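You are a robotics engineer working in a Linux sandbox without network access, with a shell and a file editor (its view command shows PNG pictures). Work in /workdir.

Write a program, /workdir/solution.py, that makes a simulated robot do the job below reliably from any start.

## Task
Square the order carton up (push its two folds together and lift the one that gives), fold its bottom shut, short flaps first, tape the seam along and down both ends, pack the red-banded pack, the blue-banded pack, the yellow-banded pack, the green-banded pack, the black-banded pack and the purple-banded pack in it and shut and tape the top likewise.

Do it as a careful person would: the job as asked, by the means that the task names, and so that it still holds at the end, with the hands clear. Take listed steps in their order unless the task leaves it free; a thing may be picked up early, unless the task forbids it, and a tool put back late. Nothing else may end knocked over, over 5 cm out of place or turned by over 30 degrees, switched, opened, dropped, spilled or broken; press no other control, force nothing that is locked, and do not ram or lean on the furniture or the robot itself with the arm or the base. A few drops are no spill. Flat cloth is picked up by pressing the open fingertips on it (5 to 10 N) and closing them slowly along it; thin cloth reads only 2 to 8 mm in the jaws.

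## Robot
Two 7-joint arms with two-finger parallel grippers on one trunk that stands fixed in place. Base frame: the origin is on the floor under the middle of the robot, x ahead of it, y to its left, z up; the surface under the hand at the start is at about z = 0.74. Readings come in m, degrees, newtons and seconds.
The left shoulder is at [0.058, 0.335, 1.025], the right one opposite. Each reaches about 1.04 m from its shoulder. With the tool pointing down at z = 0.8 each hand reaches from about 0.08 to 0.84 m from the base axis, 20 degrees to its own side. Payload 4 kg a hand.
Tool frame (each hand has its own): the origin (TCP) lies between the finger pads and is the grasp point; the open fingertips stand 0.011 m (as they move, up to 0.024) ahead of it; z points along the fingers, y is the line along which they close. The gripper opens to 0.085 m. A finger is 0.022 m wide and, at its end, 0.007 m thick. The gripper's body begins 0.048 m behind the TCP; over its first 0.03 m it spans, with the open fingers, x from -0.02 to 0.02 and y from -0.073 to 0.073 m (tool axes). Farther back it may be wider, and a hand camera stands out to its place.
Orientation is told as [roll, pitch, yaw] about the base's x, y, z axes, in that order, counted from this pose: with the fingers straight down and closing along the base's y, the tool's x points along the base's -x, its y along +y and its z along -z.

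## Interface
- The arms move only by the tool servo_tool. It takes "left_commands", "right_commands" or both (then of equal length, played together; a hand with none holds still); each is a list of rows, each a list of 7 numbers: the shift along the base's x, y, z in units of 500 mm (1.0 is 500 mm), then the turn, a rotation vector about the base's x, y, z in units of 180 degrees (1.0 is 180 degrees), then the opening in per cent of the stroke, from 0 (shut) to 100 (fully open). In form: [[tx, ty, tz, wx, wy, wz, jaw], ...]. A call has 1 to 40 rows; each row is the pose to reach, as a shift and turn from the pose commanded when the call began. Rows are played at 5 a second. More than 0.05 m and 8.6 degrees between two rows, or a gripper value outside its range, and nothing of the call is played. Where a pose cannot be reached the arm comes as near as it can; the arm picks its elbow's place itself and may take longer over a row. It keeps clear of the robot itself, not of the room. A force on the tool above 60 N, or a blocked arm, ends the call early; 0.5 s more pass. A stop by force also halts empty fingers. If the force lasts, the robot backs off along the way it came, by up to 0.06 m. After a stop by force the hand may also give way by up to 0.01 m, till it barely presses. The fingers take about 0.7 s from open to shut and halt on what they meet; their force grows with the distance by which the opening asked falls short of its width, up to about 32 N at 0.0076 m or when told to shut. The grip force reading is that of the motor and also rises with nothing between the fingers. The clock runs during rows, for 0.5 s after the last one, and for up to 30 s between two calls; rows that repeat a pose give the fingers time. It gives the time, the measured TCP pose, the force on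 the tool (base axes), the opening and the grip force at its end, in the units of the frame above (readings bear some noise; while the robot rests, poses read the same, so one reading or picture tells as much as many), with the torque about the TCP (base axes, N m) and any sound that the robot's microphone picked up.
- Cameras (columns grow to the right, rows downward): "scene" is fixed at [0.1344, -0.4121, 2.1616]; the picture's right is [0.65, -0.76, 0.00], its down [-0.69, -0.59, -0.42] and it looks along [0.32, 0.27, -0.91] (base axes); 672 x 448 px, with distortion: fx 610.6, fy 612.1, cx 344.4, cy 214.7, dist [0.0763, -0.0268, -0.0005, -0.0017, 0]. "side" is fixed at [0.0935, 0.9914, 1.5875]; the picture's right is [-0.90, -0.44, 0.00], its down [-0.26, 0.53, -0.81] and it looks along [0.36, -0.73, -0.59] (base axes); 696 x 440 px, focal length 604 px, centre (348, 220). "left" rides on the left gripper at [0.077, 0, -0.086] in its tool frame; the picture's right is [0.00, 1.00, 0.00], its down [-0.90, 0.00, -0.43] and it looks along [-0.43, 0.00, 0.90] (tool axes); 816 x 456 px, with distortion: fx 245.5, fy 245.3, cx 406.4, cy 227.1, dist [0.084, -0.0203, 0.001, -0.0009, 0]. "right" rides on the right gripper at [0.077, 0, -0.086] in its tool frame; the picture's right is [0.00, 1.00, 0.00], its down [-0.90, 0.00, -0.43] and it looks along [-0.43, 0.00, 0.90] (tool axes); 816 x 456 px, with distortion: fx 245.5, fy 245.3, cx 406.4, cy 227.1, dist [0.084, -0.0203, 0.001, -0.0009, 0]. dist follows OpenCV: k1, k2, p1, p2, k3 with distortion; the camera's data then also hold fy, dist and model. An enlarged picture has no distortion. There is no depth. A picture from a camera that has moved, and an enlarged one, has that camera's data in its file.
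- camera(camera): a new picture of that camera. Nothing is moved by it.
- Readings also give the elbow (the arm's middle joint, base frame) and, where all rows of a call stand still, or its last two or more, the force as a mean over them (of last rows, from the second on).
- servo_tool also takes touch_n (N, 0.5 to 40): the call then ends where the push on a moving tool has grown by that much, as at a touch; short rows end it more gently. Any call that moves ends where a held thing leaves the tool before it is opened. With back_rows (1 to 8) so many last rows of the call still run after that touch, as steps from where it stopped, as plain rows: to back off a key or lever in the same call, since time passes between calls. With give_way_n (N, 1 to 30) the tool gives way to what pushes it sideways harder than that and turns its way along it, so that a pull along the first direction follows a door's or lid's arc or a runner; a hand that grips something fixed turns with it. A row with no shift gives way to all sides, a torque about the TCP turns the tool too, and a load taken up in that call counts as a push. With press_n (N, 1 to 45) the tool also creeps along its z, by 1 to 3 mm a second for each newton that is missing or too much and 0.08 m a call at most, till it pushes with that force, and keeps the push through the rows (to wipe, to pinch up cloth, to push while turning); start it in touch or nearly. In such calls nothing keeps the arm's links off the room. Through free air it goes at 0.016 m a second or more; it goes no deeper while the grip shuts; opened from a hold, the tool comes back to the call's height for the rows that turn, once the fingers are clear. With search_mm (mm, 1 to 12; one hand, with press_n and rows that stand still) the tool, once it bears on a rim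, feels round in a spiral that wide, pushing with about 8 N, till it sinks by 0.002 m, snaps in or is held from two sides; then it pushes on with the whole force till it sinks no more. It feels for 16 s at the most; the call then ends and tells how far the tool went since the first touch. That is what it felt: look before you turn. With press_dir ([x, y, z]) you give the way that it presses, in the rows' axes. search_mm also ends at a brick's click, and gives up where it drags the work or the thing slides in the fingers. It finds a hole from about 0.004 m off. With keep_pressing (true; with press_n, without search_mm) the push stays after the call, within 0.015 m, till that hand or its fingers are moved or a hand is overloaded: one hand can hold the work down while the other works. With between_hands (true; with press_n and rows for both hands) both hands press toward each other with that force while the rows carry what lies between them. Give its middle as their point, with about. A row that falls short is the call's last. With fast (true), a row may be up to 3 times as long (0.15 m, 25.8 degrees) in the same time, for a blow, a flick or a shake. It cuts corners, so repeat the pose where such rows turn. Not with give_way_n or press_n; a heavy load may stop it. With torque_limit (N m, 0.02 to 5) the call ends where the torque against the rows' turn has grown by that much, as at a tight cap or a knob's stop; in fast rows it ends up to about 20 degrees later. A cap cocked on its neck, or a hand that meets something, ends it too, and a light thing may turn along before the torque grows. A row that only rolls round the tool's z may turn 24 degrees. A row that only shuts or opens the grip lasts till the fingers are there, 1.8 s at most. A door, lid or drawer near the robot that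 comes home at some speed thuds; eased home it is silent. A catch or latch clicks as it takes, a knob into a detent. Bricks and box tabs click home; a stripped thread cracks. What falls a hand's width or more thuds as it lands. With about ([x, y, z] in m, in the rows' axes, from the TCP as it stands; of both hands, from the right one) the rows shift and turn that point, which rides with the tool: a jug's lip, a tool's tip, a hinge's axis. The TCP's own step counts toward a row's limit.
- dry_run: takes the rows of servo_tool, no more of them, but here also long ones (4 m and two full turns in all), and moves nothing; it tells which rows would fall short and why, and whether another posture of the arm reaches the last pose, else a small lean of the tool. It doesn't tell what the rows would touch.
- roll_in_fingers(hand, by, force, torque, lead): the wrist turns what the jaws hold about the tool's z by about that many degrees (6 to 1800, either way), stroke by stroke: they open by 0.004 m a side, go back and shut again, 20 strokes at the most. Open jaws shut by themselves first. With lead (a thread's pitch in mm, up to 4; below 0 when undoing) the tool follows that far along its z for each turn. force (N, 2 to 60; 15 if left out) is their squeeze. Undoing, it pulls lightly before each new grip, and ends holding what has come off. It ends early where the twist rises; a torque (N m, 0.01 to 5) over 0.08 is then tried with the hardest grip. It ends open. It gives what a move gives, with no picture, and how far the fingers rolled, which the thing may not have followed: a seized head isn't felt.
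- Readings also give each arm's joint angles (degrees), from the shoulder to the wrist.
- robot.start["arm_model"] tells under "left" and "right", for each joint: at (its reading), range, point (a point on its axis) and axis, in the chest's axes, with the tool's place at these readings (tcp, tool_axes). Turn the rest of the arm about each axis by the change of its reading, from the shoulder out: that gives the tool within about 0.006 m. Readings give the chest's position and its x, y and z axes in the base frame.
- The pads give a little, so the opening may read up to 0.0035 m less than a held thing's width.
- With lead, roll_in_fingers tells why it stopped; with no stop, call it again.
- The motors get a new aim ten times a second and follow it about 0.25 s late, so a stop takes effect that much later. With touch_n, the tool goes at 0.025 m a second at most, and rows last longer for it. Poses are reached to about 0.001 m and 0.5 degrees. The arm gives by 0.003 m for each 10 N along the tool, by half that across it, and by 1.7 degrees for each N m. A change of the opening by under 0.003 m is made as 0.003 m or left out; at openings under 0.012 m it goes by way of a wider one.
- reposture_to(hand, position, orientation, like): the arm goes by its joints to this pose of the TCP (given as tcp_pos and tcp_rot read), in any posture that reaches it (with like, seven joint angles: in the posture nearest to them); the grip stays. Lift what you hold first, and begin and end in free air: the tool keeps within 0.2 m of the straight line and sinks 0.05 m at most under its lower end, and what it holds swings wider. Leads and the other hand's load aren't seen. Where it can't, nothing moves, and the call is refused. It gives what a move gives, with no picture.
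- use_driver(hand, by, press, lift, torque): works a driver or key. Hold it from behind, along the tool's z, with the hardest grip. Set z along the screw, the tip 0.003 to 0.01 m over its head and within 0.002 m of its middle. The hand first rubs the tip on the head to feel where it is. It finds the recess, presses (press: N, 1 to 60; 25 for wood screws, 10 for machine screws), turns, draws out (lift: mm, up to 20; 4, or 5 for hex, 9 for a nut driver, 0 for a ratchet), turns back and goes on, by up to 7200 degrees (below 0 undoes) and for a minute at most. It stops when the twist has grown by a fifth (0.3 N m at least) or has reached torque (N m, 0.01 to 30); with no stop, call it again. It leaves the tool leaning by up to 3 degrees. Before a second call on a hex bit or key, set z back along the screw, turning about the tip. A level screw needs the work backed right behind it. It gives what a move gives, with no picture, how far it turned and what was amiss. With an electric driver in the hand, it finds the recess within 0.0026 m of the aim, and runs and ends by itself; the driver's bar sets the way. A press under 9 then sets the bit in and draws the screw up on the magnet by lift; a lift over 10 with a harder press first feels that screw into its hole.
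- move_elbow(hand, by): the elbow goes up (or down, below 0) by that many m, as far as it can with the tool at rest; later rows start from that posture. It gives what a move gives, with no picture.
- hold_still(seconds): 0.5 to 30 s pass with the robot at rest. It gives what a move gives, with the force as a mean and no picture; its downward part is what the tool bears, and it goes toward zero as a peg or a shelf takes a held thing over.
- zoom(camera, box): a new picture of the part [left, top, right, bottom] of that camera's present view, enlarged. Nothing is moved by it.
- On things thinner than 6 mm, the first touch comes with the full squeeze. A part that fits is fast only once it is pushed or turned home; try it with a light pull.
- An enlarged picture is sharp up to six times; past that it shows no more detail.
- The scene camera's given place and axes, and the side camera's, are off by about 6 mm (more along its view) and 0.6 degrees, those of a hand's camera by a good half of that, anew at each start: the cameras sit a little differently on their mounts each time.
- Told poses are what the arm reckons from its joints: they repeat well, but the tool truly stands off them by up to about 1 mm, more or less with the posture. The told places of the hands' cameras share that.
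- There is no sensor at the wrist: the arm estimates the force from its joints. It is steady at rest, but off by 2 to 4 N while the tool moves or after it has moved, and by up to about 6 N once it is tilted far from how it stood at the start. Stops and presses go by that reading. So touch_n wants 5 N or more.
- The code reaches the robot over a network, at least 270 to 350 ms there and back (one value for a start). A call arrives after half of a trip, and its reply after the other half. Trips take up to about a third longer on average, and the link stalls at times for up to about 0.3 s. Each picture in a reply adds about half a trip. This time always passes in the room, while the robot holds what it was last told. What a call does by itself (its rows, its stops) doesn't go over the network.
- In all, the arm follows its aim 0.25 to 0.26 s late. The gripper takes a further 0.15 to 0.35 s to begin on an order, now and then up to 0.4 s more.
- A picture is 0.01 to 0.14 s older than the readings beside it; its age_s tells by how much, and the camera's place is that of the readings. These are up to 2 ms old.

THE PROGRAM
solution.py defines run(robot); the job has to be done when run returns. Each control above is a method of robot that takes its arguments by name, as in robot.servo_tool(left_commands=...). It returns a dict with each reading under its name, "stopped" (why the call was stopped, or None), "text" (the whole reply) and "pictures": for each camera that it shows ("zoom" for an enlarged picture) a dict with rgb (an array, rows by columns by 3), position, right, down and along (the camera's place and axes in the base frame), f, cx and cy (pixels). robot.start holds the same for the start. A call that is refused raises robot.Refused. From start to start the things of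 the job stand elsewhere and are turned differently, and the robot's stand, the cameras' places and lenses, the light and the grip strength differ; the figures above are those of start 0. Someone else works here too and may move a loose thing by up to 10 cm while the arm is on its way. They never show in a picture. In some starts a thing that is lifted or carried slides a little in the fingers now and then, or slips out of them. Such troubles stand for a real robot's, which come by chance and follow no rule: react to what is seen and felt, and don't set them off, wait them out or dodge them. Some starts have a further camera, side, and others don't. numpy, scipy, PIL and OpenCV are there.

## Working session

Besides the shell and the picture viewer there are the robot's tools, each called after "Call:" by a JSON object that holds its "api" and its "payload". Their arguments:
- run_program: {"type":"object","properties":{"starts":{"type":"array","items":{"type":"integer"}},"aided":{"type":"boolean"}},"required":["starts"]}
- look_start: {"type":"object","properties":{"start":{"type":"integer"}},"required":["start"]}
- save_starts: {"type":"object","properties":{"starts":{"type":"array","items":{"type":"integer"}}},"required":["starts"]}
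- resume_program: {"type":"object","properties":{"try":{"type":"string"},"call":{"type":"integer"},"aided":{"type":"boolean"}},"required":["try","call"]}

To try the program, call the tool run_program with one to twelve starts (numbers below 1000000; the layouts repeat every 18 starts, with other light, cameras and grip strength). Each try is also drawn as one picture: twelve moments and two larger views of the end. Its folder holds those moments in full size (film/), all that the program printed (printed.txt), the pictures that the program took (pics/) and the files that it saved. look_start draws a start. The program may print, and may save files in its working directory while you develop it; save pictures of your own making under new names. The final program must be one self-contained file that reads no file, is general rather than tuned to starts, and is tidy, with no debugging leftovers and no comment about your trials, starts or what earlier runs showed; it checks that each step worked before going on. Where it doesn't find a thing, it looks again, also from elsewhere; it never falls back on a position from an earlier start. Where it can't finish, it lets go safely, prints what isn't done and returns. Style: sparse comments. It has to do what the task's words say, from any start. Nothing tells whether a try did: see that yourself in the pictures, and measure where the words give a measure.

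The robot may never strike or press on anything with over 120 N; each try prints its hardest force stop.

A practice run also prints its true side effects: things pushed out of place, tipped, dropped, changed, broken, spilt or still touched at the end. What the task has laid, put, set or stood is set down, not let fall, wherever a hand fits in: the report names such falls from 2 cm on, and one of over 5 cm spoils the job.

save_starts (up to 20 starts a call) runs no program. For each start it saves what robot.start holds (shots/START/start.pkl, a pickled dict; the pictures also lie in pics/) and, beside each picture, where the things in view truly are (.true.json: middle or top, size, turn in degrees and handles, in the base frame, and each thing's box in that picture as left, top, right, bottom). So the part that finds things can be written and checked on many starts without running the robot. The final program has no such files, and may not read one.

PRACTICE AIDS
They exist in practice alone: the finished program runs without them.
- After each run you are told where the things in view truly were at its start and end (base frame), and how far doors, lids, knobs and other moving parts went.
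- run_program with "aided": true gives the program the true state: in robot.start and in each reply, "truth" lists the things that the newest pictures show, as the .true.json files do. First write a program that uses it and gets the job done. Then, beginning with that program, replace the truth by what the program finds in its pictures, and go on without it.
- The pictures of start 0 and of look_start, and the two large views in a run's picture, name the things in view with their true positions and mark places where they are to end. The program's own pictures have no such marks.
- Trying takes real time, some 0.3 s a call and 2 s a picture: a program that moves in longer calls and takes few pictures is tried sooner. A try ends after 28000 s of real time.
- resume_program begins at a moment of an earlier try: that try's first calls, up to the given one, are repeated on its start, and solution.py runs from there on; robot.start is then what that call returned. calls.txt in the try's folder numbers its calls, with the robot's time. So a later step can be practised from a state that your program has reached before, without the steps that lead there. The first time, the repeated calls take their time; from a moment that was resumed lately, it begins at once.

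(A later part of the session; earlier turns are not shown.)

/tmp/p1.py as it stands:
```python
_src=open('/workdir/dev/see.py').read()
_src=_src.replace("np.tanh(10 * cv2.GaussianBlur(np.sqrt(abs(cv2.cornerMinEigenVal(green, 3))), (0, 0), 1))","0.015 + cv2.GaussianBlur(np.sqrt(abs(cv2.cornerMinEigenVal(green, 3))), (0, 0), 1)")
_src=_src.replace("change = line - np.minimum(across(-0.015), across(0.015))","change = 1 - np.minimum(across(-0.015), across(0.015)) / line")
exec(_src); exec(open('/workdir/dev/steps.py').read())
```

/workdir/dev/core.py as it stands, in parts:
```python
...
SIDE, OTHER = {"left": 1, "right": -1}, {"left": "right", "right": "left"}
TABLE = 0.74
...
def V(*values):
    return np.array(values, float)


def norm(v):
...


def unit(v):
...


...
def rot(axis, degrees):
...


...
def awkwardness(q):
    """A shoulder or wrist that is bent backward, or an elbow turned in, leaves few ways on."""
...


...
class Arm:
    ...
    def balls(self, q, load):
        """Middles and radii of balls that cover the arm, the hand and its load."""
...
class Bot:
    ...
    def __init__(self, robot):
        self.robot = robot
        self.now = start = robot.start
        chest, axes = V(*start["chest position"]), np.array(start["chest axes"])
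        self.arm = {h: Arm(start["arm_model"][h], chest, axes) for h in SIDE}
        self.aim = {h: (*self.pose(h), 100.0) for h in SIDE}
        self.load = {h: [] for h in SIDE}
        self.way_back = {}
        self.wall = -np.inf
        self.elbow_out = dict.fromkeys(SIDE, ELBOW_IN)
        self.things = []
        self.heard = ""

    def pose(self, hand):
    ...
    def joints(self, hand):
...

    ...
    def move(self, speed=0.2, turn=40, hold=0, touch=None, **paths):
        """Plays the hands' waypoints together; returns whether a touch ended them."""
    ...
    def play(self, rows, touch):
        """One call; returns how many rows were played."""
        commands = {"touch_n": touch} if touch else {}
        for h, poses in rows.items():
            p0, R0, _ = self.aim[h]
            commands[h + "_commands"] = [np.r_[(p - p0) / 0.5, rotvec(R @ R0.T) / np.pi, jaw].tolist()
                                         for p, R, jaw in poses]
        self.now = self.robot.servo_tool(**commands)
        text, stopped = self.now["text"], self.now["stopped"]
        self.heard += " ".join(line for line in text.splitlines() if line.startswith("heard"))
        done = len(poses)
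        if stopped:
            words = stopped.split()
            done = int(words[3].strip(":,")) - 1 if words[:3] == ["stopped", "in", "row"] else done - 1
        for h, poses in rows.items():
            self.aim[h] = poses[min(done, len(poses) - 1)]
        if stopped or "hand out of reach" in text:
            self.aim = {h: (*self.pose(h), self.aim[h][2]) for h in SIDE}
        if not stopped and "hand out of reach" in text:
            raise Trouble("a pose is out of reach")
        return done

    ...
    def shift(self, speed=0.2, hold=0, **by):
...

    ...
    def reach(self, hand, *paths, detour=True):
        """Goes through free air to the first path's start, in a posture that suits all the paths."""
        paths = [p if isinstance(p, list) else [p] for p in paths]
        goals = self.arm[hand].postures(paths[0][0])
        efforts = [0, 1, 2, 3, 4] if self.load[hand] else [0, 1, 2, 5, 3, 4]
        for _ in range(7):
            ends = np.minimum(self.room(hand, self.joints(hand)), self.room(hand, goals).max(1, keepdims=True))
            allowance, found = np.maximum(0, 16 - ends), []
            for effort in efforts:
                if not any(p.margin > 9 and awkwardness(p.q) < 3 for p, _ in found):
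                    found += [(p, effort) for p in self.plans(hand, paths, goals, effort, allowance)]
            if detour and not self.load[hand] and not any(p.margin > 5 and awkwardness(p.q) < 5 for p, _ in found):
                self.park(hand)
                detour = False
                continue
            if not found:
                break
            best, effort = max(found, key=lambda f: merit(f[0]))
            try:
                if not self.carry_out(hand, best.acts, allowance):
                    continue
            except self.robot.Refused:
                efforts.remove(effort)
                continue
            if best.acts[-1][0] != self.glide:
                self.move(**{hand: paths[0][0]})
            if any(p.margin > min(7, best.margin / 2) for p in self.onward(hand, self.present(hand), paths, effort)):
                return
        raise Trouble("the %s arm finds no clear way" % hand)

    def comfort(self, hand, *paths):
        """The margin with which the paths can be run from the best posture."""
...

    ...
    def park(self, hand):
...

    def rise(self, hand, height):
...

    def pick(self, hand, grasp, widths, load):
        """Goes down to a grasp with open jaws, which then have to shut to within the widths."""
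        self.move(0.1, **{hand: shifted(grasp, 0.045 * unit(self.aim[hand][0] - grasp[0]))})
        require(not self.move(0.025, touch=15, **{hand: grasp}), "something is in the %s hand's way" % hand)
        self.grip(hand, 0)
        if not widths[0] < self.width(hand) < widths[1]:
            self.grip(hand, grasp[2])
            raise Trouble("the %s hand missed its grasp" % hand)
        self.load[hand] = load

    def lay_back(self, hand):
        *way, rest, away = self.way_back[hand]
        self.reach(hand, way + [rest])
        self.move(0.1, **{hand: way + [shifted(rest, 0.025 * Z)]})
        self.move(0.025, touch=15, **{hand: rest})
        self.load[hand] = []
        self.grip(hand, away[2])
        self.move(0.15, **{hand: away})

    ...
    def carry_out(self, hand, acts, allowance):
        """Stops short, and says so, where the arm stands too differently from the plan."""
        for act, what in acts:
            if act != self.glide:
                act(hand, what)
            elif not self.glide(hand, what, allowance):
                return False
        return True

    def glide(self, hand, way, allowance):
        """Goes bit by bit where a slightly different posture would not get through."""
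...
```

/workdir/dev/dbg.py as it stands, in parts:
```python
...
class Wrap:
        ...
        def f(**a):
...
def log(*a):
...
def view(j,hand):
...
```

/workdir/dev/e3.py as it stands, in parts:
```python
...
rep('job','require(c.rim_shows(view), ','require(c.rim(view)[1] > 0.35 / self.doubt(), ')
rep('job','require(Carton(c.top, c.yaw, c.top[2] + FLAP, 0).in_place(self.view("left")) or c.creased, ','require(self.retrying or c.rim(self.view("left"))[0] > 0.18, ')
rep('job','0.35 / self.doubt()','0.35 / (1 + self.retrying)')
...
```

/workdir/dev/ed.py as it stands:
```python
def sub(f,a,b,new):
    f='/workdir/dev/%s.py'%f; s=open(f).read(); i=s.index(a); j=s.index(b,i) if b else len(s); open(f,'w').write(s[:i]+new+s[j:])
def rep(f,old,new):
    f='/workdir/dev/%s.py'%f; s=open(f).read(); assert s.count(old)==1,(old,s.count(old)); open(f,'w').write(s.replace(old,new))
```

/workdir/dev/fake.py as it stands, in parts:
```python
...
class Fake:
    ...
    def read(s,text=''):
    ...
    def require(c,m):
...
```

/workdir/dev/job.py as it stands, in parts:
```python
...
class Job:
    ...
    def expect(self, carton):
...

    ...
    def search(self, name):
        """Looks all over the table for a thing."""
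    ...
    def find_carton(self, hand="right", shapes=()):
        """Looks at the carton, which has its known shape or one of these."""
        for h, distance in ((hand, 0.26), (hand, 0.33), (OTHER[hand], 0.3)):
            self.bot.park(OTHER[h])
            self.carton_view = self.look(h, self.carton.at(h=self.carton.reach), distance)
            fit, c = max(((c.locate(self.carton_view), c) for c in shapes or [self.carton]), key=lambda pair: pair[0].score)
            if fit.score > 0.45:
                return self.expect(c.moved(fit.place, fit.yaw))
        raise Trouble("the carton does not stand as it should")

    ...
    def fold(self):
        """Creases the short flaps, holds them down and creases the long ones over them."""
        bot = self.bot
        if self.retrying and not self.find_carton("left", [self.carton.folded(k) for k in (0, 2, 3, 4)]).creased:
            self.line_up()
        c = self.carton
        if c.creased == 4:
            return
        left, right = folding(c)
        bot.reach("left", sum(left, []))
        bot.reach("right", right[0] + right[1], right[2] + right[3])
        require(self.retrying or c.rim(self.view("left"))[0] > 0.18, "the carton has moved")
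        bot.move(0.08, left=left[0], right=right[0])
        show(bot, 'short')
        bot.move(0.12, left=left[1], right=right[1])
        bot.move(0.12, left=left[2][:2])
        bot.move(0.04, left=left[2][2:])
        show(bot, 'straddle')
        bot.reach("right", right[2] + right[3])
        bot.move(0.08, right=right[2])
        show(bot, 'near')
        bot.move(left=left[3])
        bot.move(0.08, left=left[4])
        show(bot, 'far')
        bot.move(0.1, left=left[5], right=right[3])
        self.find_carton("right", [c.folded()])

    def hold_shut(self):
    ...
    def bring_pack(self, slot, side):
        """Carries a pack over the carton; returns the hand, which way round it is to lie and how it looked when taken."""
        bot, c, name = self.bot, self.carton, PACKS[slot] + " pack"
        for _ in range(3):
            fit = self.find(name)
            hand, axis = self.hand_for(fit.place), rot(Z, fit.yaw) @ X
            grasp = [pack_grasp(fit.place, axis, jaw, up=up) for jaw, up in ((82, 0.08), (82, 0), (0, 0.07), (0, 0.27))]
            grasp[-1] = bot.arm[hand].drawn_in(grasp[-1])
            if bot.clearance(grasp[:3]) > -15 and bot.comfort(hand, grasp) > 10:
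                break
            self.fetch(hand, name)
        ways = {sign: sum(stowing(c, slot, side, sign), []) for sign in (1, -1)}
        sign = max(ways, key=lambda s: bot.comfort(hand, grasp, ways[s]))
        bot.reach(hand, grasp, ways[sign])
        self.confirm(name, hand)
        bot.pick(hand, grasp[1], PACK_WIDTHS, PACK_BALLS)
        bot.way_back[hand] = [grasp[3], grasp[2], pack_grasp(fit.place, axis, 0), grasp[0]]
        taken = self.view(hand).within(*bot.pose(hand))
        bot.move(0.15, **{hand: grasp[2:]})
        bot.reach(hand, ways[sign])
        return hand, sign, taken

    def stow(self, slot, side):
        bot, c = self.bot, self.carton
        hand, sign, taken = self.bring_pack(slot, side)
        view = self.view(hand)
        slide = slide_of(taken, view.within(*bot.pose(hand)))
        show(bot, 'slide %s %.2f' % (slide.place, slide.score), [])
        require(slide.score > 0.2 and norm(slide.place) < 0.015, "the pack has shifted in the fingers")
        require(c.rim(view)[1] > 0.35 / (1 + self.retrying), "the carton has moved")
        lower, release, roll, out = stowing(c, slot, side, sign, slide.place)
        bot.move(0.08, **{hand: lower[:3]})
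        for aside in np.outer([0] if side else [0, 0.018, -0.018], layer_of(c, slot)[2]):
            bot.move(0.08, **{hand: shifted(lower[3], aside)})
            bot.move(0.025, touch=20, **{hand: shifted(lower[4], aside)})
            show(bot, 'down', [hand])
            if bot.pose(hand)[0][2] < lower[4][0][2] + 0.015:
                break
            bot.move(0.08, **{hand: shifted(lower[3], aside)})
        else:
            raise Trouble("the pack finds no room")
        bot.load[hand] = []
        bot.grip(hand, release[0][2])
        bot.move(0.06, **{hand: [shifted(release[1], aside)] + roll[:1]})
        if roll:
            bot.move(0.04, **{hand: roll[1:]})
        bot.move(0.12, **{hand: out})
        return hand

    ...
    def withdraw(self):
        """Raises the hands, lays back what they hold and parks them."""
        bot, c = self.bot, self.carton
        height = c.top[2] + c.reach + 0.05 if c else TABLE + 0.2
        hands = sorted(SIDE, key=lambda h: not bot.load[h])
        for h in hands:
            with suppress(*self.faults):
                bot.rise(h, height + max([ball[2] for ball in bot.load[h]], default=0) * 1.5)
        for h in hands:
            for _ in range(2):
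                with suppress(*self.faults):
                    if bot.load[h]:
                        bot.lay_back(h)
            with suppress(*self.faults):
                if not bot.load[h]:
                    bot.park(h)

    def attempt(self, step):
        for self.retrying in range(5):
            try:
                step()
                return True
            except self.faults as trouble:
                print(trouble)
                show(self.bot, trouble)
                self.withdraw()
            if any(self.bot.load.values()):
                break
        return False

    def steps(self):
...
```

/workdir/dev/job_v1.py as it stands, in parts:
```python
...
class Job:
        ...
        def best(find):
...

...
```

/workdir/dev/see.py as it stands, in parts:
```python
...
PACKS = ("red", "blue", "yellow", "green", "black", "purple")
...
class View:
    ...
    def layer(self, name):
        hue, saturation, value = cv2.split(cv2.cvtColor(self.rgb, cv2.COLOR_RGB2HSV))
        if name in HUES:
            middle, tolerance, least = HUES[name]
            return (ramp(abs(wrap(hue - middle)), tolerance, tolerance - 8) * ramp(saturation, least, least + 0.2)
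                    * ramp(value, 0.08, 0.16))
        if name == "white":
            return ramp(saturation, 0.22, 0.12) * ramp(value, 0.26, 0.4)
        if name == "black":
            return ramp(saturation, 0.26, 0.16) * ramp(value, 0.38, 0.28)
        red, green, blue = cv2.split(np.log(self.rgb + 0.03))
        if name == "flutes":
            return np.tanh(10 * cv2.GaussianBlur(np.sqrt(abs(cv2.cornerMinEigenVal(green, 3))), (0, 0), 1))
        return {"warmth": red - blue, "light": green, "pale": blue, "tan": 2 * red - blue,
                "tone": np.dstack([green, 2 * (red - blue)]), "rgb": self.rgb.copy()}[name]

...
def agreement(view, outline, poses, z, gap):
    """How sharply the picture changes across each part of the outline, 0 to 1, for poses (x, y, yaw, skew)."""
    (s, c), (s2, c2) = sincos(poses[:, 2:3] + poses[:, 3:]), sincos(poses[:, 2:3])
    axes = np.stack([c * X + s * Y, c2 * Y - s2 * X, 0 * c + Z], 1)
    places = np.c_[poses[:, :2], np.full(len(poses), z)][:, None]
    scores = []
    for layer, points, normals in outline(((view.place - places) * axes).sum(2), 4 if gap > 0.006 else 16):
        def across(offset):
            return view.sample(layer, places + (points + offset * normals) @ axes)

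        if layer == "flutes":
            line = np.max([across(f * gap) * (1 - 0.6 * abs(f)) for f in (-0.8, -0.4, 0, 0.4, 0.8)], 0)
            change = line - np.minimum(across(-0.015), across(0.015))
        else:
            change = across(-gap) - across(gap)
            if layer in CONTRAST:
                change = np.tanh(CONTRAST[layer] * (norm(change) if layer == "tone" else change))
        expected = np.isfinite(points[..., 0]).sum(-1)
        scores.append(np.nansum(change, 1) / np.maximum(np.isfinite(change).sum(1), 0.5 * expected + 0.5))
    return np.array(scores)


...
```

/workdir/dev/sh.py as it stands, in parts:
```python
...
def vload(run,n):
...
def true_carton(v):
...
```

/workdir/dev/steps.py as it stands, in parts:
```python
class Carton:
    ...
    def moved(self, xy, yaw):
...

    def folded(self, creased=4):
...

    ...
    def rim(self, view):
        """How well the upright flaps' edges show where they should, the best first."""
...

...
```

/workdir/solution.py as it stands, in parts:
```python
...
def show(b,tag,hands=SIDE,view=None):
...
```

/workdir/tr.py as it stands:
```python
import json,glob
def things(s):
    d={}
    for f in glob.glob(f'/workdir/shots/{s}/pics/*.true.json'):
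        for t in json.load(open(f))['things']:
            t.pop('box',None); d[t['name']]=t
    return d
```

```bash
cd /workdir && python3 - <<'E'
import pickle
A=pickle.load(open('/tmp/bc_base.pkl','rb'));B=pickle.load(open('/tmp/bc_p1.pkl','rb'))
for a,b in sorted([(a,b) for a,b in zip(A,B) if a[1]==0],key=lambda p:p[1][2]['true'])[:14]:
    print(a[0],a[2]['true'],b[2])
print([ (b[0],b[2]) for b in B if b[1]==4 and b[2]['true']-b[2]['k3']<0.1])
print([ (b[0],b[2]) for b in B if b[1]==0 and b[2]['true']-b[2]['k2']<0.06 and b[2]['true']>0.5])
E
```

```text
('066_start158', 66, 2, 14) 0.14 {'true': 0.21, 'err': 76.4, 'k2': 0.51, 'k3': 0.38, 'k4': 0.34, 'other': 0.29}
('066_start158', 59, 2, 8) 0.09 {'true': 0.22, 'err': 81.8, 'k2': 0.31, 'k3': 0.33, 'k4': 0.45, 'other': 0.24}
('066_start158', 61, 2, 14) 0.15 {'true': 0.25, 'err': 122.5, 'k2': 0.26, 'k3': 0.29, 'k4': 0.32, 'other': 0.33}
('066_start150', 172, 7, 33) 0.33 {'true': 0.45, 'err': 1.6, 'k2': 0.65, 'k3': 0.41, 'k4': 0.57, 'other': 0.21}
('066_start150', 181, 8, 34) 0.35 {'true': 0.5, 'err': 2.7, 'k2': 0.64, 'k3': 0.4, 'k4': 0.57, 'other': 0.25}
('063_start121', 224, 7, 34) 0.34 {'true': 0.53, 'err': 1.8, 'k2': 0.7, 'k3': 0.43, 'k4': 0.58, 'other': 0.27}
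('066_start142', 209, 8, 42) 0.42 {'true': 0.55, 'err': 1.4, 'k2': 0.78, 'k3': 0.44, 'k4': 0.53, 'other': 0.23}
('066_start150', 183, 8, 30) 0.31 {'true': 0.56, 'err': 1.4, 'k2': 0.57, 'k3': 0.4, 'k4': 0.49, 'other': 0.22}
('066_start150', 174, 7, 30) 0.31 {'true': 0.57, 'err': 1.3, 'k2': 0.57, 'k3': 0.38, 'k4': 0.52, 'other': 0.2}
('066_start158', 96, 2, 28) 0.29 {'true': 0.57, 'err': 1.4, 'k2': 0.37, 'k3': 0.4, 'k4': 0.42, 'other': 0.26}
('066_start142', 205, 7, 40) 0.41 {'true': 0.58, 'err': 4.5, 'k2': 0.79, 'k3': 0.44, 'k4': 0.43, 'other': 0.23}
('066_start158', 246, 8, 39) 0.4 {'true': 0.65, 'err': 2.4, 'k2': 0.65, 'k3': 0.37, 'k4': 0.5, 'other': 0.28}
('066_start158', 94, 2, 42) 0.42 {'true': 0.67, 'err': 0.9, 'k2': 0.53, 'k3': 0.43, 'k4': 0.57, 'other': 0.36}
('066_start150', 56, 2, 48) 0.48 {'true': 0.68, 'err': 0.8, 'k2': 0.54, 'k3': 0.43, 'k4': 0.52, 'other': 0.31}
[(('066_start154', 326, 16, 52), {'true': 0.52, 'err': 3.6, 'k0': 0.24, 'k2': 0.29, 'k3': 0.53}), (('066_start157', 362, 16, 48), {'true': 0.49, 'err': 4.3, 'k0': 0.24, 'k2': 0.31, 'k3': 0.42})]
[(('066_start142', 205, 7, 40), {'true': 0.58, 'err': 4.5, 'k2': 0.79, 'k3': 0.44, 'k4': 0.43, 'other': 0.23}), (('066_start142', 207, 7, 62), {'true': 0.75, 'err': 1.1, 'k2': 0.72, 'k3': 0.39, 'k4': 0.48, 'other': 0.25}), (('066_start142', 209, 8, 42), {'true': 0.55, 'err': 1.4, 'k2': 0.78, 'k3': 0.44, 'k4': 0.53, 'other': 0.23}), (('066_start142', 211, 8, 63), {'true': 0.77, 'err': 1.4, 'k2': 0.73, 'k3': 0.41, 'k4': 0.5, 'other': 0.28}), (('066_start145', 175, 7, 70), {'true': 0.8, 'err': 1.3, 'k2': 0.75, 'k3': 0.44, 'k4': 0.55, 'other': 0.24}), (('066_start150', 174, 7, 30), {'true': 0.57, 'err': 1.3, 'k2': 0.57, 'k3': 0.38, 'k4': 0.52, 'other': 0.2}), (('066_start150', 183, 8, 30), {'true': 0.56, 'err': 1.4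, 'k2': 0.57, 'k3': 0.4, 'k4': 0.49, 'other': 0.22}), (('066_start150', 187, 8, 55), {'true': 0.75, 'err': 2.4, 'k2': 0.7, 'k3': 0.43, 'k4': 0.5, 'other': 0.29}), (('066_start158', 242, 7, 49), {'true': 0.7, 'err': 1.6, 'k2': 0.7, 'k3': 0.39, 'k4': 0.57, 'other': 0.2}), (('066_start158', 246, 8, 39), {'true': 0.65, 'err': 2.4, 'k2': 0.65, 'k3': 0.37, 'k4': 0.5, 'other': 0.28}), (('066_start158', 249, 8, 67), {'true': 0.8, 'err': 2.3, 'k2': 0.76, 'k3': 0.4, 'k4': 0.49, 'other': 0.3}), (('063_start121', 224, 7, 34), {'true': 0.53, 'err': 1.8, 'k2': 0.7, 'k3': 0.43, 'k4': 0.58, 'other': 0.27}), (('063_start121', 226, 7, 44), {'true': 0.68, 'err': 2.7, 'k2': 0.65, 'k3': 0.36, 'k4': 0.56, 'other': 0.29}), (('063_start121', 230, 7, 57), {'true': 0.72, 'err': 1.8, 'k2': 0.66, 'k3': 0.38, 'k4': 0.56, 'other': 0.32}), (('063_start121', 233, 8, 54), {'true': 0.73, 'err': 1.8, 'k2': 0.68, 'k3': 0.42, 'k4': 0.56, 'other': 0.35})]
```

```bash
cd /workdir && cat > dev/br.py <<'E'
exec(open('/workdir/dev/sh.py').read())
import re,os
if os.environ.get('P'): exec(open(os.environ['P']).read())
rng=np.random.default_rng(0)
R={'stow':[], 'fold':[]}
for r in sorted(glob.glob('/workdir/runs/066*')):
    txt=open(r+'/log.txt').read()
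    ns=[('stow',int(n)) for n in re.findall(r'^slide .* #(\d+)',txt,re.M)]
    vs=sorted(int(f[-7:-4]) for f in glob.glob(r+'/v*.pkl'))
    for n in re.findall(r'^== (?:4|16) .* #(\d+)',txt,re.M): ns.append(('fold',min(k for k in vs if k>int(n))))
    for kind,n in ns:
        v=vload(os.path.basename(r),n); c=v.c
        if kind=='stow': v.hidden[:]=0
        k=1 if kind=='stow' else 0
        row=[c.rim(v)[k]]
        for d in (0.02,0.04,0.08):
            a=rng.uniform(0,360); row.append(c.moved(c.top+d*rot(Z,a)@X,c.yaw).rim(v)[k])
        R[kind].append(row)
for k,v in R.items():
    print(k,len(v)); print(np.percentile(np.array(v),(0,5,25,50,75,90,100),axis=0).T)
E
python3 dev/br.py; P=/tmp/p1.py python3 dev/br.py
```

```text
stow 61
[[0.59  0.637 0.678 0.723 0.775 0.795 0.853]
 [0.    0.031 0.062 0.114 0.288 0.425 0.591]
 [0.027 0.04  0.085 0.106 0.132 0.213 0.36 ]
 [0.012 0.028 0.065 0.091 0.129 0.168 0.327]]
fold 22
[[0.273 0.334 0.384 0.396 0.454 0.532 0.648]
 [0.029 0.038 0.088 0.115 0.162 0.371 0.532]
 [0.007 0.008 0.028 0.055 0.094 0.122 0.515]
 [0.012 0.016 0.021 0.043 0.087 0.157 0.275]]
stow 61
[[ 0.715  0.767  0.819  0.831  0.844  0.869  0.887]
 [-0.032  0.014  0.091  0.196  0.346  0.682  0.797]
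 [ 0.     0.056  0.136  0.189  0.228  0.35   0.694]
 [ 0.     0.026  0.109  0.143  0.203  0.264  0.504]]
fold 22
[[0.518 0.574 0.622 0.641 0.686 0.716 0.784]
 [0.1   0.111 0.149 0.237 0.339 0.574 0.666]
 [0.006 0.014 0.077 0.133 0.187 0.245 0.654]
 [0.043 0.051 0.063 0.117 0.18  0.233 0.383]]
```

```bash
cd /workdir && python3 - <<'E'
import sys; sys.path.insert(0,'dev')
from ed import *
rep('see',"np.tanh(10 * cv2.GaussianBlur(np.sqrt(abs(cv2.cornerMinEigenVal(green, 3))), (0, 0), 1))","0.015 + cv2.GaussianBlur(np.sqrt(abs(cv2.cornerMinEigenVal(green, 3))), (0, 0), 1)")
rep('see',"change = line - np.minimum(across(-0.015), across(0.015))","change = 1 - np.minimum(across(-0.015), across(0.015)) / line")
rep('see','''{"warmth": red - blue, "light": green, "pale": blue, "tan": 2 * red - blue,
                "tone": np.dstack([green, 2 * (red - blue)]), "rgb": self.rgb.copy()}[name]''','''{"warmth": red - blue, "pale": blue, "tan": 2 * red - blue,
                "tone": np.dstack([green, 2 * (red - blue)]), "rgb": self.rgb.copy()}[name]''')
rep('job','''            if fit.score > 0.45:
                return self.expect(c.moved(fit.place, fit.yaw))''','''            if h != hand:
                self.bot.park(h)
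            if fit.score > 0.44:
                return self.expect(c.moved(fit.place, fit.yaw))''')
rep('job','c.rim(self.view("left"))[0] > 0.18','c.rim(self.view("left"))[0] > 0.33')
rep('job','c.rim(view)[1] > 0.35 / (1 + self.retrying)','c.rim(view)[1] > 0.5 / (1 + self.retrying)')
rep('job','''        self.find_carton("right", [c.folded()])
''','''        require(self.find_carton("right", [c.folded(k) for k in (0, 2, 4)]).creased == 4, "the flaps are not creased")
''')
E
grep -n "def reach" -A12 dev/dbg.py | head -40; sed -n 1,200p dev/dbg.py | grep -n "heard" | cut -c1-160
cat > /tmp/a.py <<'E'
exec(open('/workdir/dev/sh.py').read())
import re,os
for r in sorted(glob.glob('/workdir/runs/06[36]*')):
    txt=open(r+'/log.txt').read()
    m=re.search(r'^== 15 .* #(\d+)',txt,re.M)
    if not m: continue
    vs=sorted(int(f[-7:-4]) for f in glob.glob(r+'/v*.pkl')); n=max(k for k in vs if k<=int(m[1]))
    v=vload(os.path.basename(r),n); c=true_carton(v); s=''
    for k in PACKS:
        t=[x for nm,x in v.T.items() if nm.startswith(k+'-banded')]
        if not t: s+=' | -'; continue
        p=V(*t[0]['centre']); d=p-c.top; s+=' | %4d %4d %3d'%(1000*d@c.t,1000*d@c.n,1000*(p[2]-TABLE))
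    print(r[-3:],s)
E
python3 /tmp/a.py
```

```text
78:def reach(b,hand,path,*a,**k):
79-    try: return _reach(b,hand,path,*a,**k)
80-    except Trouble as e:
81-        if str(e).endswith('no clear way'): raise Trouble('%s at %s: %s'%(e,b.robot.where(),why(b,hand,path if isinstance(path,list) else [path]))) from None
82-        raise
83-Bot.reach=reach
84-import pickle,base64
85-_view=Job.view
86-def view(j,hand):
87-    v=_view(j,hand); w=j.bot.robot; b=j.bot
88-    Image.fromarray(w.pic['rgb']).save('v%03d.png'%w.n)
89-    pickle.dump(dict(pic={k:x for k,x in w.pic.items() if k!='rgb'},hand=hand,fix=j.fix[hand],gain=j.gain[hand],jaw=b.width(hand)/0.00085,truth=w.truth,pose=b.pose(hand),carton=j.carton and vars(j.carton),by=sys._getframe(1).f_code.co_name+' '+sys._getframe(2).f_code.co_name),open('v%03d.pkl'%w.n,'wb'))
90-    if hand=='left' and b.load['right'] and 'red tape gun' in w.truth:
27:                ex=[l[:130] for l in r['text'].split('\n') if not l.startswith(('t:','left_','right_','chest','truth','stops so','hardest','heard: rip')) and
51:    log(tag,'#%d'%b.robot.n,b.heard.replace('heard: ',''),*[f"| {h[0]} {np.round(b.pose(h)[0]*1000).astype(int)} F{b.force(h)} w{b.width(h)*1000:.0f}" for h 
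110  |  -14   65  32 |  -16  -64  32 |  -16    0  32 |   84   -4  75 |  -84    1  74 |   -1    0  80
111  |  -13   65  32 |  -12  -64  32 |  -15    0  32 |   84    1  75 |  -83    0  75 |    0    0  80
113  |  -13   65  32 |  -13  -66  32 |  -15   -2  32 |   85   -2  75 |  -84    0  74 |    1    0  80
117  |  -13   65  32 |  -13  -65  32 |  -14    0  32 |   85   -1  76 |  -85    1  74 |   -1    0  80
119  |  -15   64  33 |  -15  -65  32 |  -15    0  32 |   84    0  75 |  -85    0  74 |   -4   -1  80
120  |  -14   65  32 |  -16  -65  32 |  -16   -1  32 |   84    0  74 |  -84   -1  75 |    1    0  80
121  |  -14   64  32 |  -16  -65  32 |  -16   -2  32 |   84   -3  74 |  -85   -3  75 |    0   -2  80
123  |  -14   65  32 |  -14  -65  32 |  -16    0  32 |   85    5  74 |  -84    0  75 |    0    0  80
142  |  -13   65  32 |  -15  -65  32 |  -13    0  32 |   85    1  76 |  -84    1  74 |    0    0  80
144  |  -14   64  32 |  -15  -64  32 |  -16   -1  32 |   84    0  74 |  -78    1  75 |    0    0  80
145  |  -14   64  32 |  -14  -65  32 |  -15   -1  32 |   84   -1  75 |  -83   -1  75 |    0    0  80
148  |  -15   64  33 |  -16  -65  32 |  -14    0  32 |   84   -3  75 |  -83    1  74 |    0    0  80
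149  |  -14   65  32 |  -14  -65  32 |  -15   -1  32 |   84    0  75 |  -83    0  75 |    0    0  80
151  |  -14   65  32 |  -14  -65  32 |  -14    0  32 |   85   -1  75 |  -84    0  74 |    0   -2  80
152  |  -19   55  33 |  -27  -59  32 |  -24    0  32 |   85    0  32 |   70    0  79 |    0    0  80
154  |  -13   65  32 |  -12  -64  32 |  -13   -1  32 |   85   -1  76 |  -83    1  74 |    0    0  80
157  |  -14   64  32 |  -12  -65  32 |  -17    0  32 |   84    2  73 |  -84   -2  75 |    0   -2  80
161  |  -11   65  32 |  -13  -65  32 |  -13    0  32 |   85    0  76 |  -84    0  74 |    0    0  80
```

```bash
cd /workdir && python3 - <<'E'
import sys; sys.path.insert(0,'dev')
from ed import *
rep('job','''for sign in (1, -1)}
        sign = max(ways, key=lambda s: bot.comfort(hand, grasp, ways[s]))''','''for sign in (-1, 1)}
        # The lower packs bear the upper ones best if they all lie the same way round.
        sign = max(ways, key=lambda s: min(bot.comfort(hand, grasp, ways[s]), 6 if slot < 3 else 25))''')
rep('core','''            try:
                if not self.carry_out(hand, best.acts, allowance):
                    continue
            except self.robot.Refused:
                efforts.remove(effort)
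                continue
''','''            before = self.joints(hand)
            if not self.carry_out(hand, best.acts, allowance):
                if abs(self.joints(hand) - before).max() < 2:
                    failed.append(effort)
                continue
''')
rep('core','''        efforts = [0, 1, 2, 3, 4] if self.load[hand] else [0, 1, 2, 5, 3, 4]
        for _ in range(7):''','''        efforts, failed = (0, 1, 2, 3, 4) if self.load[hand] else (0, 1, 2, 5, 3, 4), []
        for _ in range(9):''')
rep('core','''                if not any(p.margin > 9 and awkwardness(p.q) < 3 for p, _ in found):''','''                if effort not in failed and not any(p.margin > 9 and awkwardness(p.q) < 3 for p, _ in found):''')
rep('core','''                detour = False
''','''                detour, failed = False, []
''')
rep('core','''        for act, what in acts:
            if act != self.glide:
                act(hand, what)
            elif not self.glide(hand, what, allowance):
                return False
        return True
''','''        with suppress(self.robot.Refused):
            for act, what in acts:
                if act != self.glide:
                    act(hand, what)
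                elif not self.glide(hand, what, allowance):
                    return False
            return True
        return False
''')
rep('core','''    def pick(self, hand, grasp''','''    def part(self):
        """Draws the higher hand aside where the arms have come too close to go on."""
        (left, left_radii), (right, right_radii) = (self.arm[h].balls(self.joints(h), []) for h in SIDE)
        lines = left[0][:, None] - right[0]
        gaps = norm(lines) - left_radii[:, None] - right_radii
        if gaps.min() < 0.03:
            hand = max(SIDE, key=lambda h: self.aim[h][0][2])
            self.shift(0.1, **{hand: 0.06 * SIDE[hand] * unit(lines.reshape(-1, 3)[gaps.argmin()] * V(1, 1, 0))})

    def pick(self, hand, grasp''')
rep('job','''        for h in hands:
            with suppress(*self.faults):
                bot.rise(h, height + max([ball[2] for ball in bot.load[h]], default=0) * 1.5)
''','''        for h in hands:
            for again in (False, True):
                with suppress(*self.faults):
                    if again:
                        bot.part()
                    bot.rise(h, height + max([ball[2] for ball in bot.load[h]], default=0) * 1.5)
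                    break
''')
E
./mk2 runs/066_start150 8 10 && tail -30 dev/dbg.py | cut -c1-220
```

```text
    d={k:(vars(v) if isinstance(v,Carton) else tuple(v) if isinstance(v,Fit) else {a:tuple(x) if isinstance(x,Fit) else x for a,x in v.items()} if isinstance(v,dict) else v) for k,v in vars(j).items() if k not in('bot','
    open('state%d.txt'%i,'w').write(base64.b64encode(pickle.dumps((i,j.bot.robot.n,j.bot.wall,j.bot.robot.start['arm_model'],d),2)).decode())
def restore(j):
    i,j.bot.robot.n,j.bot.wall,am,d=pickle.loads(base64.b64decode(STATE))
    st=j.bot.now; j.bot.arm={h:Arm(am[h],V(*st['chest position']),np.array(st['chest axes'])) for h in SIDE}
    for k,v in d.items():
        if k=='carton' and v: c=Carton((0,0),0,0); vars(c).update(v); v=c
        elif k=='leaflet': v=Leaflet(*v)
        elif k=='seen': v={a:Fit(*x) for a,x in v.items()}
        elif isinstance(v,tuple) and len(v)==4: v=Fit(*v)
        setattr(j,k,v)
    j.bot.things=[t for t in (j.leaflet,j.carton) if t]
    if 9<i<15: j.find_carton()
    return i
def exp(j,first):
    marks=[]
    try:
        for i,(name,step) in list(enumerate(j.steps()))[first:STOP]:
            if i: dump(j,i)
            marks.append('%d@%d'%(i,j.bot.robot.n)); log('== %d %s #%d t%.0f'%(i,name,j.bot.robot.n,j.bot.now['t']))
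            if not j.attempt(step): log('GAVE UP'); _print('GAVE UP',name); return
            if i==0: log('   wall %.3f'%j.bot.wall,'spot',j.spot[:2],'scores',*[int(100*f.score) for f in (j.leaflet,*j.seen.values())])
        dump(j,i+1); log('END')
    finally: _print(marks[-1],'troubles',sum(l.startswith('TROUBLE') for l in LOG))
_print=print
def run(robot):
    global W,J,print
    print=lambda *a:None
    Job.view=view; J=j=setup(robot); W=j.bot.robot; W.bot=j.bot
    exp(j,restore(j) if STATE else 0)cat: runs/runs/066_start150/state8.txt: No such file or directory
grep: runs/runs/066_start150/log.txt: No such file or directory
```

```bash
cd /workdir && cat mk2; ./mk2 066_start150 8 10
```

```text
#!/bin/bash
# mk2 [RUN STEP [STOP]] ; extra code from dev/x.py
cd /workdir; cat dev/core.py dev/see.py dev/steps.py dev/job.py dev/dbg.py dev/x.py > solution.py
if [ -n "$1" ] && [ "$1" != - ]; then echo "STATE='$(cat runs/$1/state$2.txt)'" >> solution.py; grep -h "^== $2 " runs/$1/log.txt; fi
if [ -n "$3" ]; then echo "STOP=$3" >> solution.py; fi
python3 -m py_compile solution.py
== 8 line it up #177 t598
```

Call:
{"api": "resume_program", "payload": {"try": "066_start150", "call": 190, "aided": true}}

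```text
start 150: the program ran to its end; ended at 730 s after 40 calls; force stops 0; side effects: none; picture: runs/067_start150/film.png
truly, at the start (base frame, m): order carton middle [0.535, 0.097, 0.742], turned -85.0 degrees; red-banded pack middle [0.404, 0.358, 0.765], turned 6.0 degrees; order carton inside top [0.473, 0.091, 0.833], turned -85.0 degrees; blue-banded pack middle [0.492, 0.326, 0.765], turned 0.0 degrees; yellow-banded pack middle [0.575, 0.321, 0.765], turned 2.0 degrees; green-banded pack middle [0.708, 0.309, 0.765], turned -2.0 degrees; black-banded pack middle [0.471, -0.497, 0.765], turned 95.0 degrees; purple-banded pack middle [0.758, -0.469, 0.765], turned 72.0 degrees; order carton back bottom flap middle [0.438, -0.093, 0.752], turned to 0.0 degrees (shut 90.0, open 0.0); order carton left wall middle [0.533, 0.117, 0.749], turned to 2.0 degrees (shut 90.0, open 0.0); order carton back wall middle [0.552, -0.083, 0.752], turned to 178.0 degrees (shut 90.0, open 0.0); order carton left bottom flap middle [0.423, 0.106, 0.749], turned to 0.0 degrees (shut 90.0, open 0.0); order carton front bottom flap middle [0.421, 0.086, 0.742], turned to 0.0 degrees (shut 90.0, open 0.0); order carton left top flap middle [0.642, 0.127, 0.749], turned to 0.0 degrees (shut 90.0, open 0.0); order carton front top flap middle [0.648, 0.107, 0.742], turned to 0.0 degrees (shut 90.0, open 0.0); order carton back top flap middle [0.665, -0.072, 0.752], turned to 0.0 degrees (shut 90.0, open 0.0)
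truly, at the end (base frame, m): order carton middle [0.524, -0.035, 0.81], turned 148.0 degrees; red-banded pack middle [0.618, 0.088, 0.773], turned 58.0 degrees; order carton inside top [0.573, 0.043, 0.748], turned 148.0 degrees; blue-banded pack middle [0.492, 0.326, 0.765], turned 0.0 degrees; yellow-banded pack middle [0.575, 0.332, 0.765], turned 1.0 degrees; green-banded pack middle [0.708, 0.309, 0.765], turned -2.0 degrees; black-banded pack middle [0.471, -0.497, 0.765], turned 95.0 degrees; purple-banded pack middle [0.758, -0.469, 0.765], turned 72.0 degrees; order carton front top flap middle [0.524, -0.035, 0.924], turned to 0.4 degrees (shut 90.0, open 0.0); order carton right top flap middle [0.477, 0.103, 0.92], turned to 0.3 degrees (shut 90.0, open 0.0); order carton back top flap middle [0.618, 0.121, 0.924], turned to 1.1 degrees (shut 90.0, open 0.0); order carton left top flap middle [0.666, -0.016, 0.92], turned to 0.0 degrees (shut 90.0, open 0.0); order carton right wall middle [0.477, 0.103, 0.81], turned to 88.8 degrees (shut 90.0, open 0.0); order carton back wall middle [0.619, 0.122, 0.81], turned to 91.2 degrees (shut 90.0, open 0.0); red tape gun middle [0.603, -0.321, 0.769], turned -2.0 degrees; order carton left wall middle [0.666, -0.016, 0.81], turned to 88.8 degrees (shut 90.0, open 0.0)
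truly, parts that move: order carton back bottom flap turns from 90 (shut) to 0 (open) degrees: 0 at the start, 0 to 90.3 on the way, 90 at the end; order carton left wall turns from 90 (shut) to 0 (open) degrees: 2 at the start, 2 to 135 on the way, 88.8 at the end; order carton back wall turns from 90 (shut) to 0 (open) degrees: 178 at the start, 45 to 178 on the way, 91.2 at the end; order carton left bottom flap turns from 90 (shut) to 0 (open) degrees: 0 at the start, 0 to 99.7 on the way, 89.8 at the end; order carton front bottom flap turns from 90 (shut) to 0 (open) degrees: 0 at the start, 0 to 90.5 on the way, 90 at the end; order carton left top flap turns from 90 (shut) to 0 (open) degrees: 0 at the start, 0 to 0 on the way, 0 at the end; order carton front top flap turns from 90 (shut) to 0 (open) degrees: 0 at the start, -0.3 to 1.2 on the way, 0.4 at the end; order carton back top flap turns from 90 (shut) to 0 (open) degrees: 0 at the start, -0.1 to 1.5 on the way, 1.1 at the end
9@197 troubles 1
```

```bash
cd /workdir; cut -c1-170 runs/067_start150/log.txt | head -24; sed -n 1,60p dev/dbg.py | cut -c1-260
```

```text
== 8 line it up #177 t635
  #178 servo right hand out of reach, approached as far as the arm can: row 1 (row 1: the arm would meet the other arm; short by 0.017 m and 0.
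TROUBLE a pose is out of reach line_up:1326 find_carton:1251 park:463 reach:1727
at #179  | l [ 400   84 1042] F[-2.1  1.3  0.5] w51 | r [ 512   43 1172] F[ 0.3 -0.1  1.3] w85
  #181 servo left hand out of reach, approached as far as the arm can: row 1 (row 1: the arm would meet the other arm; short by 0.019 m and 0.0
  #182 servo right hand out of reach, approached as far as the arm can: row 9 (row 9: joint 6 at its end (1 is at the shoulder); short by 0.004
  elbow right 0.009 [ 29  42 -48  24  43 113 -46]
   see #189 locate [0.57  0.044] 84/3.1 (50) err [-2.8 -0.2] -1.5
pinch #192  | l [458  57 954] F[1.8 2.4 2.5] w4 | r [ 420 -340 1060] F[0.7 0.4 0. ] w85
    moved #193 order ca [0.523, -0.037, 0.81] 148.0 90
   see #197 locate [0.57 0.04] 58/0.6 (66) err [-0.1 -1.2] -0.2
== 9 pack the red-banded pack #197 t680
   see #199 l:red [0.404 0.359] -84/0.0 (91) err [0. 1.] -0.0
   see #201 c:red [0.404 0.359] -83/0.0 (84) err [0.2 1. ] 0.5
   held #205 red-b [15. -0.  1.] 90
   held #208 red-b [14. -0.  1.] 90
slide [-0.001  0.     0.001] 0.61 #208 
    moved #210 red-band [0.598, 0.055, 0.825] 58.0 90
    moved #211 red-band [0.598, 0.056, 0.775] 58.0 90
down #211  | l [586  63 776] F[1.9 1.2 0.1] w49
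    moved #214 red-band [0.618, 0.088, 0.773] 58.0 90
   see #217 locate [0.572 0.042] 58/-0.9 (66) err [ 0.1 -1.1] -0.0
   see #217 packed [0.561 0.12 ] 146/0.0 (99)
END


# ---- dev only
import json, sys
from PIL import Image
np.set_printoptions(precision=4, suppress=True, linewidth=200)
AM={'left': {'at': [-17.77, 29.33, -52.24, 82.73, 23.1, 79.15, 144.84], 'range': [[-175.0, 175.0], [-126.0, 126.0], [-175.0, 175.0], [2.0, 145.0], [-175.0, 175.0], [-117.0, 117.0], [-175.0, 175.0]], 'point': [[0.06, 0.33, -0.1284], [0.0584, 0.3351, 0.0], [0.15
class Wrap:
    def __init__(s, robot):
        s.r=robot; s.truth={}; s.Refused=robot.Refused; s.n=0; s.log=[]; s.qq=None
        st=dict(robot.start); s.take(st)
        if 'left_tcp_pos' not in st: st.update(s.hold_still(seconds=0.5))
        s.resumed=st['t']>0.1
        if 'arm_model' not in st or s.resumed: st['arm_model']=AM
        s.start=st
    def take(s,r):
        for t in r.get('truth',[]) or []:
            k=t['name']; o=s.truth.get(k); s.truth[k]=t
            if o and ('pack' in k or 'gun' in k or k=='order carton') and norm(V(*o['centre'])-t['centre'])>0.012 and (t['centre'][2]<0.9 or k=='order carton'): log('    moved #%d'%(s.n+1),k[:8],t['centre'],t.get('yaw'),t.get('tilt'))
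        for p in (r.get('pictures') or {}).values(): s.pic=p
        return r
    def __getattr__(s,k):
        def f(**a):
            try: r=s.take(getattr(s.r,k)(**a)); s.n+=1
            except s.Refused as e: log('  refused',k,str(e)[:150]); raise
            if 'left_tcp_pos' in r:
                ex=[l[:130] for l in r['text'].split('\n') if not l.startswith(('t:','left_','right_','chest','truth','stops so','hardest','heard: rip')) and 'joints allow' not in l and l.strip()]
                if ex and k!='hold_still': log('  #%d %s'%(s.n,k[:5]),*[e.split('; the comm')[0] for e in ex])
                if k=='move_elbow': log('  elbow',a['hand'],round(a['by'],3),np.round(r[a['hand']+'_joint angles']).astype(int))
                if k=='reposture_to': log('  swing',a['hand'],np.round(r[a['hand']+'_joint angles']).astype(int),'off',int(abs(V(*a['like'])-r[a['hand']+'_joint angles']).max()))
                s.qq={h:r[h+'_joint angles'] for h in SIDE}
            s.log.append(s.qq); json.dump(s.log,open('joints.json','w'))
            return r
        return f
    def where(s):
        import traceback; f=traceback.extract_stack()[-3]; return '%s:%d'%(f.name,f.lineno)
def setup(robot):
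    w=Wrap(robot)
    if 'left' not in w.start.get('pictures',{}) or 'right' not in w.start['pictures']: w.start['pictures']={h:{'rgb':np.full((2,2,3),200)} for h in SIDE}
    j=Job(w); b=j.bot
    if w.resumed:
        b.aim={h:(*b.pose(h),min(100,b.width(h)/0.00085) if b.now[h+'_gripper_force']<8 else 0) for h in SIDE}
    return j
LOG=[]
def log(*a):
    LOG.append(' '.join(map(str,a))); open('log.txt','a').write(LOG[-1]+'\n')
def show(b,tag,hands=SIDE,view=None):
    if isinstance(tag,Exception):
        import traceback; log('TROUBLE',str(tag)[:200],' '.join('%s:%d'%(f.name,f.lineno) for f in traceback.extract_tb(tag.__traceback__)[1:5])); tag='at'; pic(b,'scene','t%03d'%(b.robot.n+1))
    if view: J.view(view)
    log(tag,'#%d'%b.robot.n,b.heard.replace('heard: ',''),*[f"| {h[0]} {np.round(b.pose(h)[0]*1000).astype(int)} F{b.force(h)} w{b.width(h)*1000:.0f}" for h in hands])
def savepic(p,name):
    Image.fromarray(p['rgb']).save(name+'.png')
    json.dump({a:(b.tolist() if hasattr(b,'tolist') else b) for a,b in p.items() if a!='rgb'},open(name+'.json','w'))
def pic(b,cam,name): savepic(b.robot.camera(camera=cam)['pictures'][cam],name)
def zoom_at(b,cam,P,half,name):
    c=b.robot.camera(camera=cam)['pictures'][cam]; d=P-c['position']; z=d@c['along']; u=V(c['cx']+c['f']*(d@c['right'])/z,c['cy']+c['f']*(d@c['down'])/z); r=c['f']*half/z
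    H,W=c['rgb'].shape[:2]
    savepic(b.robot.zoom(camera=cam,box=[int(v) for v in (max(0,u[0]-r*1.5),max(0,u[1]-r),min(W,u[0]+r*1.5),min(H,u[1]+r))])['pictures']['zoom'],name)
def state(b,tag='',new=True):
```

```bash
cd /workdir && python3 - <<'E'
import sys; sys.path.insert(0,'dev')
from ed import *
rep('core','''        self.things = []
        self.heard = ""
''','''        self.things = []
''')
rep('core','''        self.heard = ""
''','')
rep('core','''        self.heard += " ".join(line for line in text.splitlines() if line.startswith("heard"))
''','')
rep('dbg',"b.heard.replace('heard: ',''),","")
rep('core','''        self.move(0.025, touch=15, **{hand: rest})
        self.load[hand] = []''','''        self.set_down(hand, rest, away)

    def set_down(self, hand, rest, away):
        self.move(0.025, touch=15, **{hand: rest})
        self.load[hand] = []''')
rep('job','''            with suppress(*self.faults):
                if not bot.load[h]:
                    bot.park(h)
''','''            with suppress(*self.faults):
                if bot.load[h]:
                    p, R, _ = bot.aim[h]
                    bot.set_down(h, (V(*p[:2], TABLE), R, 0), (p, R, 100))
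                bot.park(h)
''')
rep('job','''        for self.retrying in range(5):
            try:
                step()
                return True
            except self.faults as trouble:''','''        for count in range(5):
            self.retrying = count
            try:
                step()
                return True
            except (*self.faults, ValueError, IndexError, cv2.error) as trouble:''')
E
cat > mkf <<'E'
#!/bin/bash
cd /workdir; cat dev/core.py dev/see.py dev/steps.py dev/job.py | grep -v '^ *show(' > solution.py; python3 -m py_compile solution.py; python3 -m pyflakes solution.py 2>/dev/null; grep -n "show(" solution.py; wc solution.py
E
chmod +x mkf; ./mk2 -; time ./off 3 2>&1 | tail -5; ./mkf
```

```text
3 TROUBLE square the carton the carton has not opened 3 {} swings 2 t 99 cpu 4
 1631 10143 79848 solution.py
real	0m4.650s
user	0m4.508s
sys	0m0.060s
```

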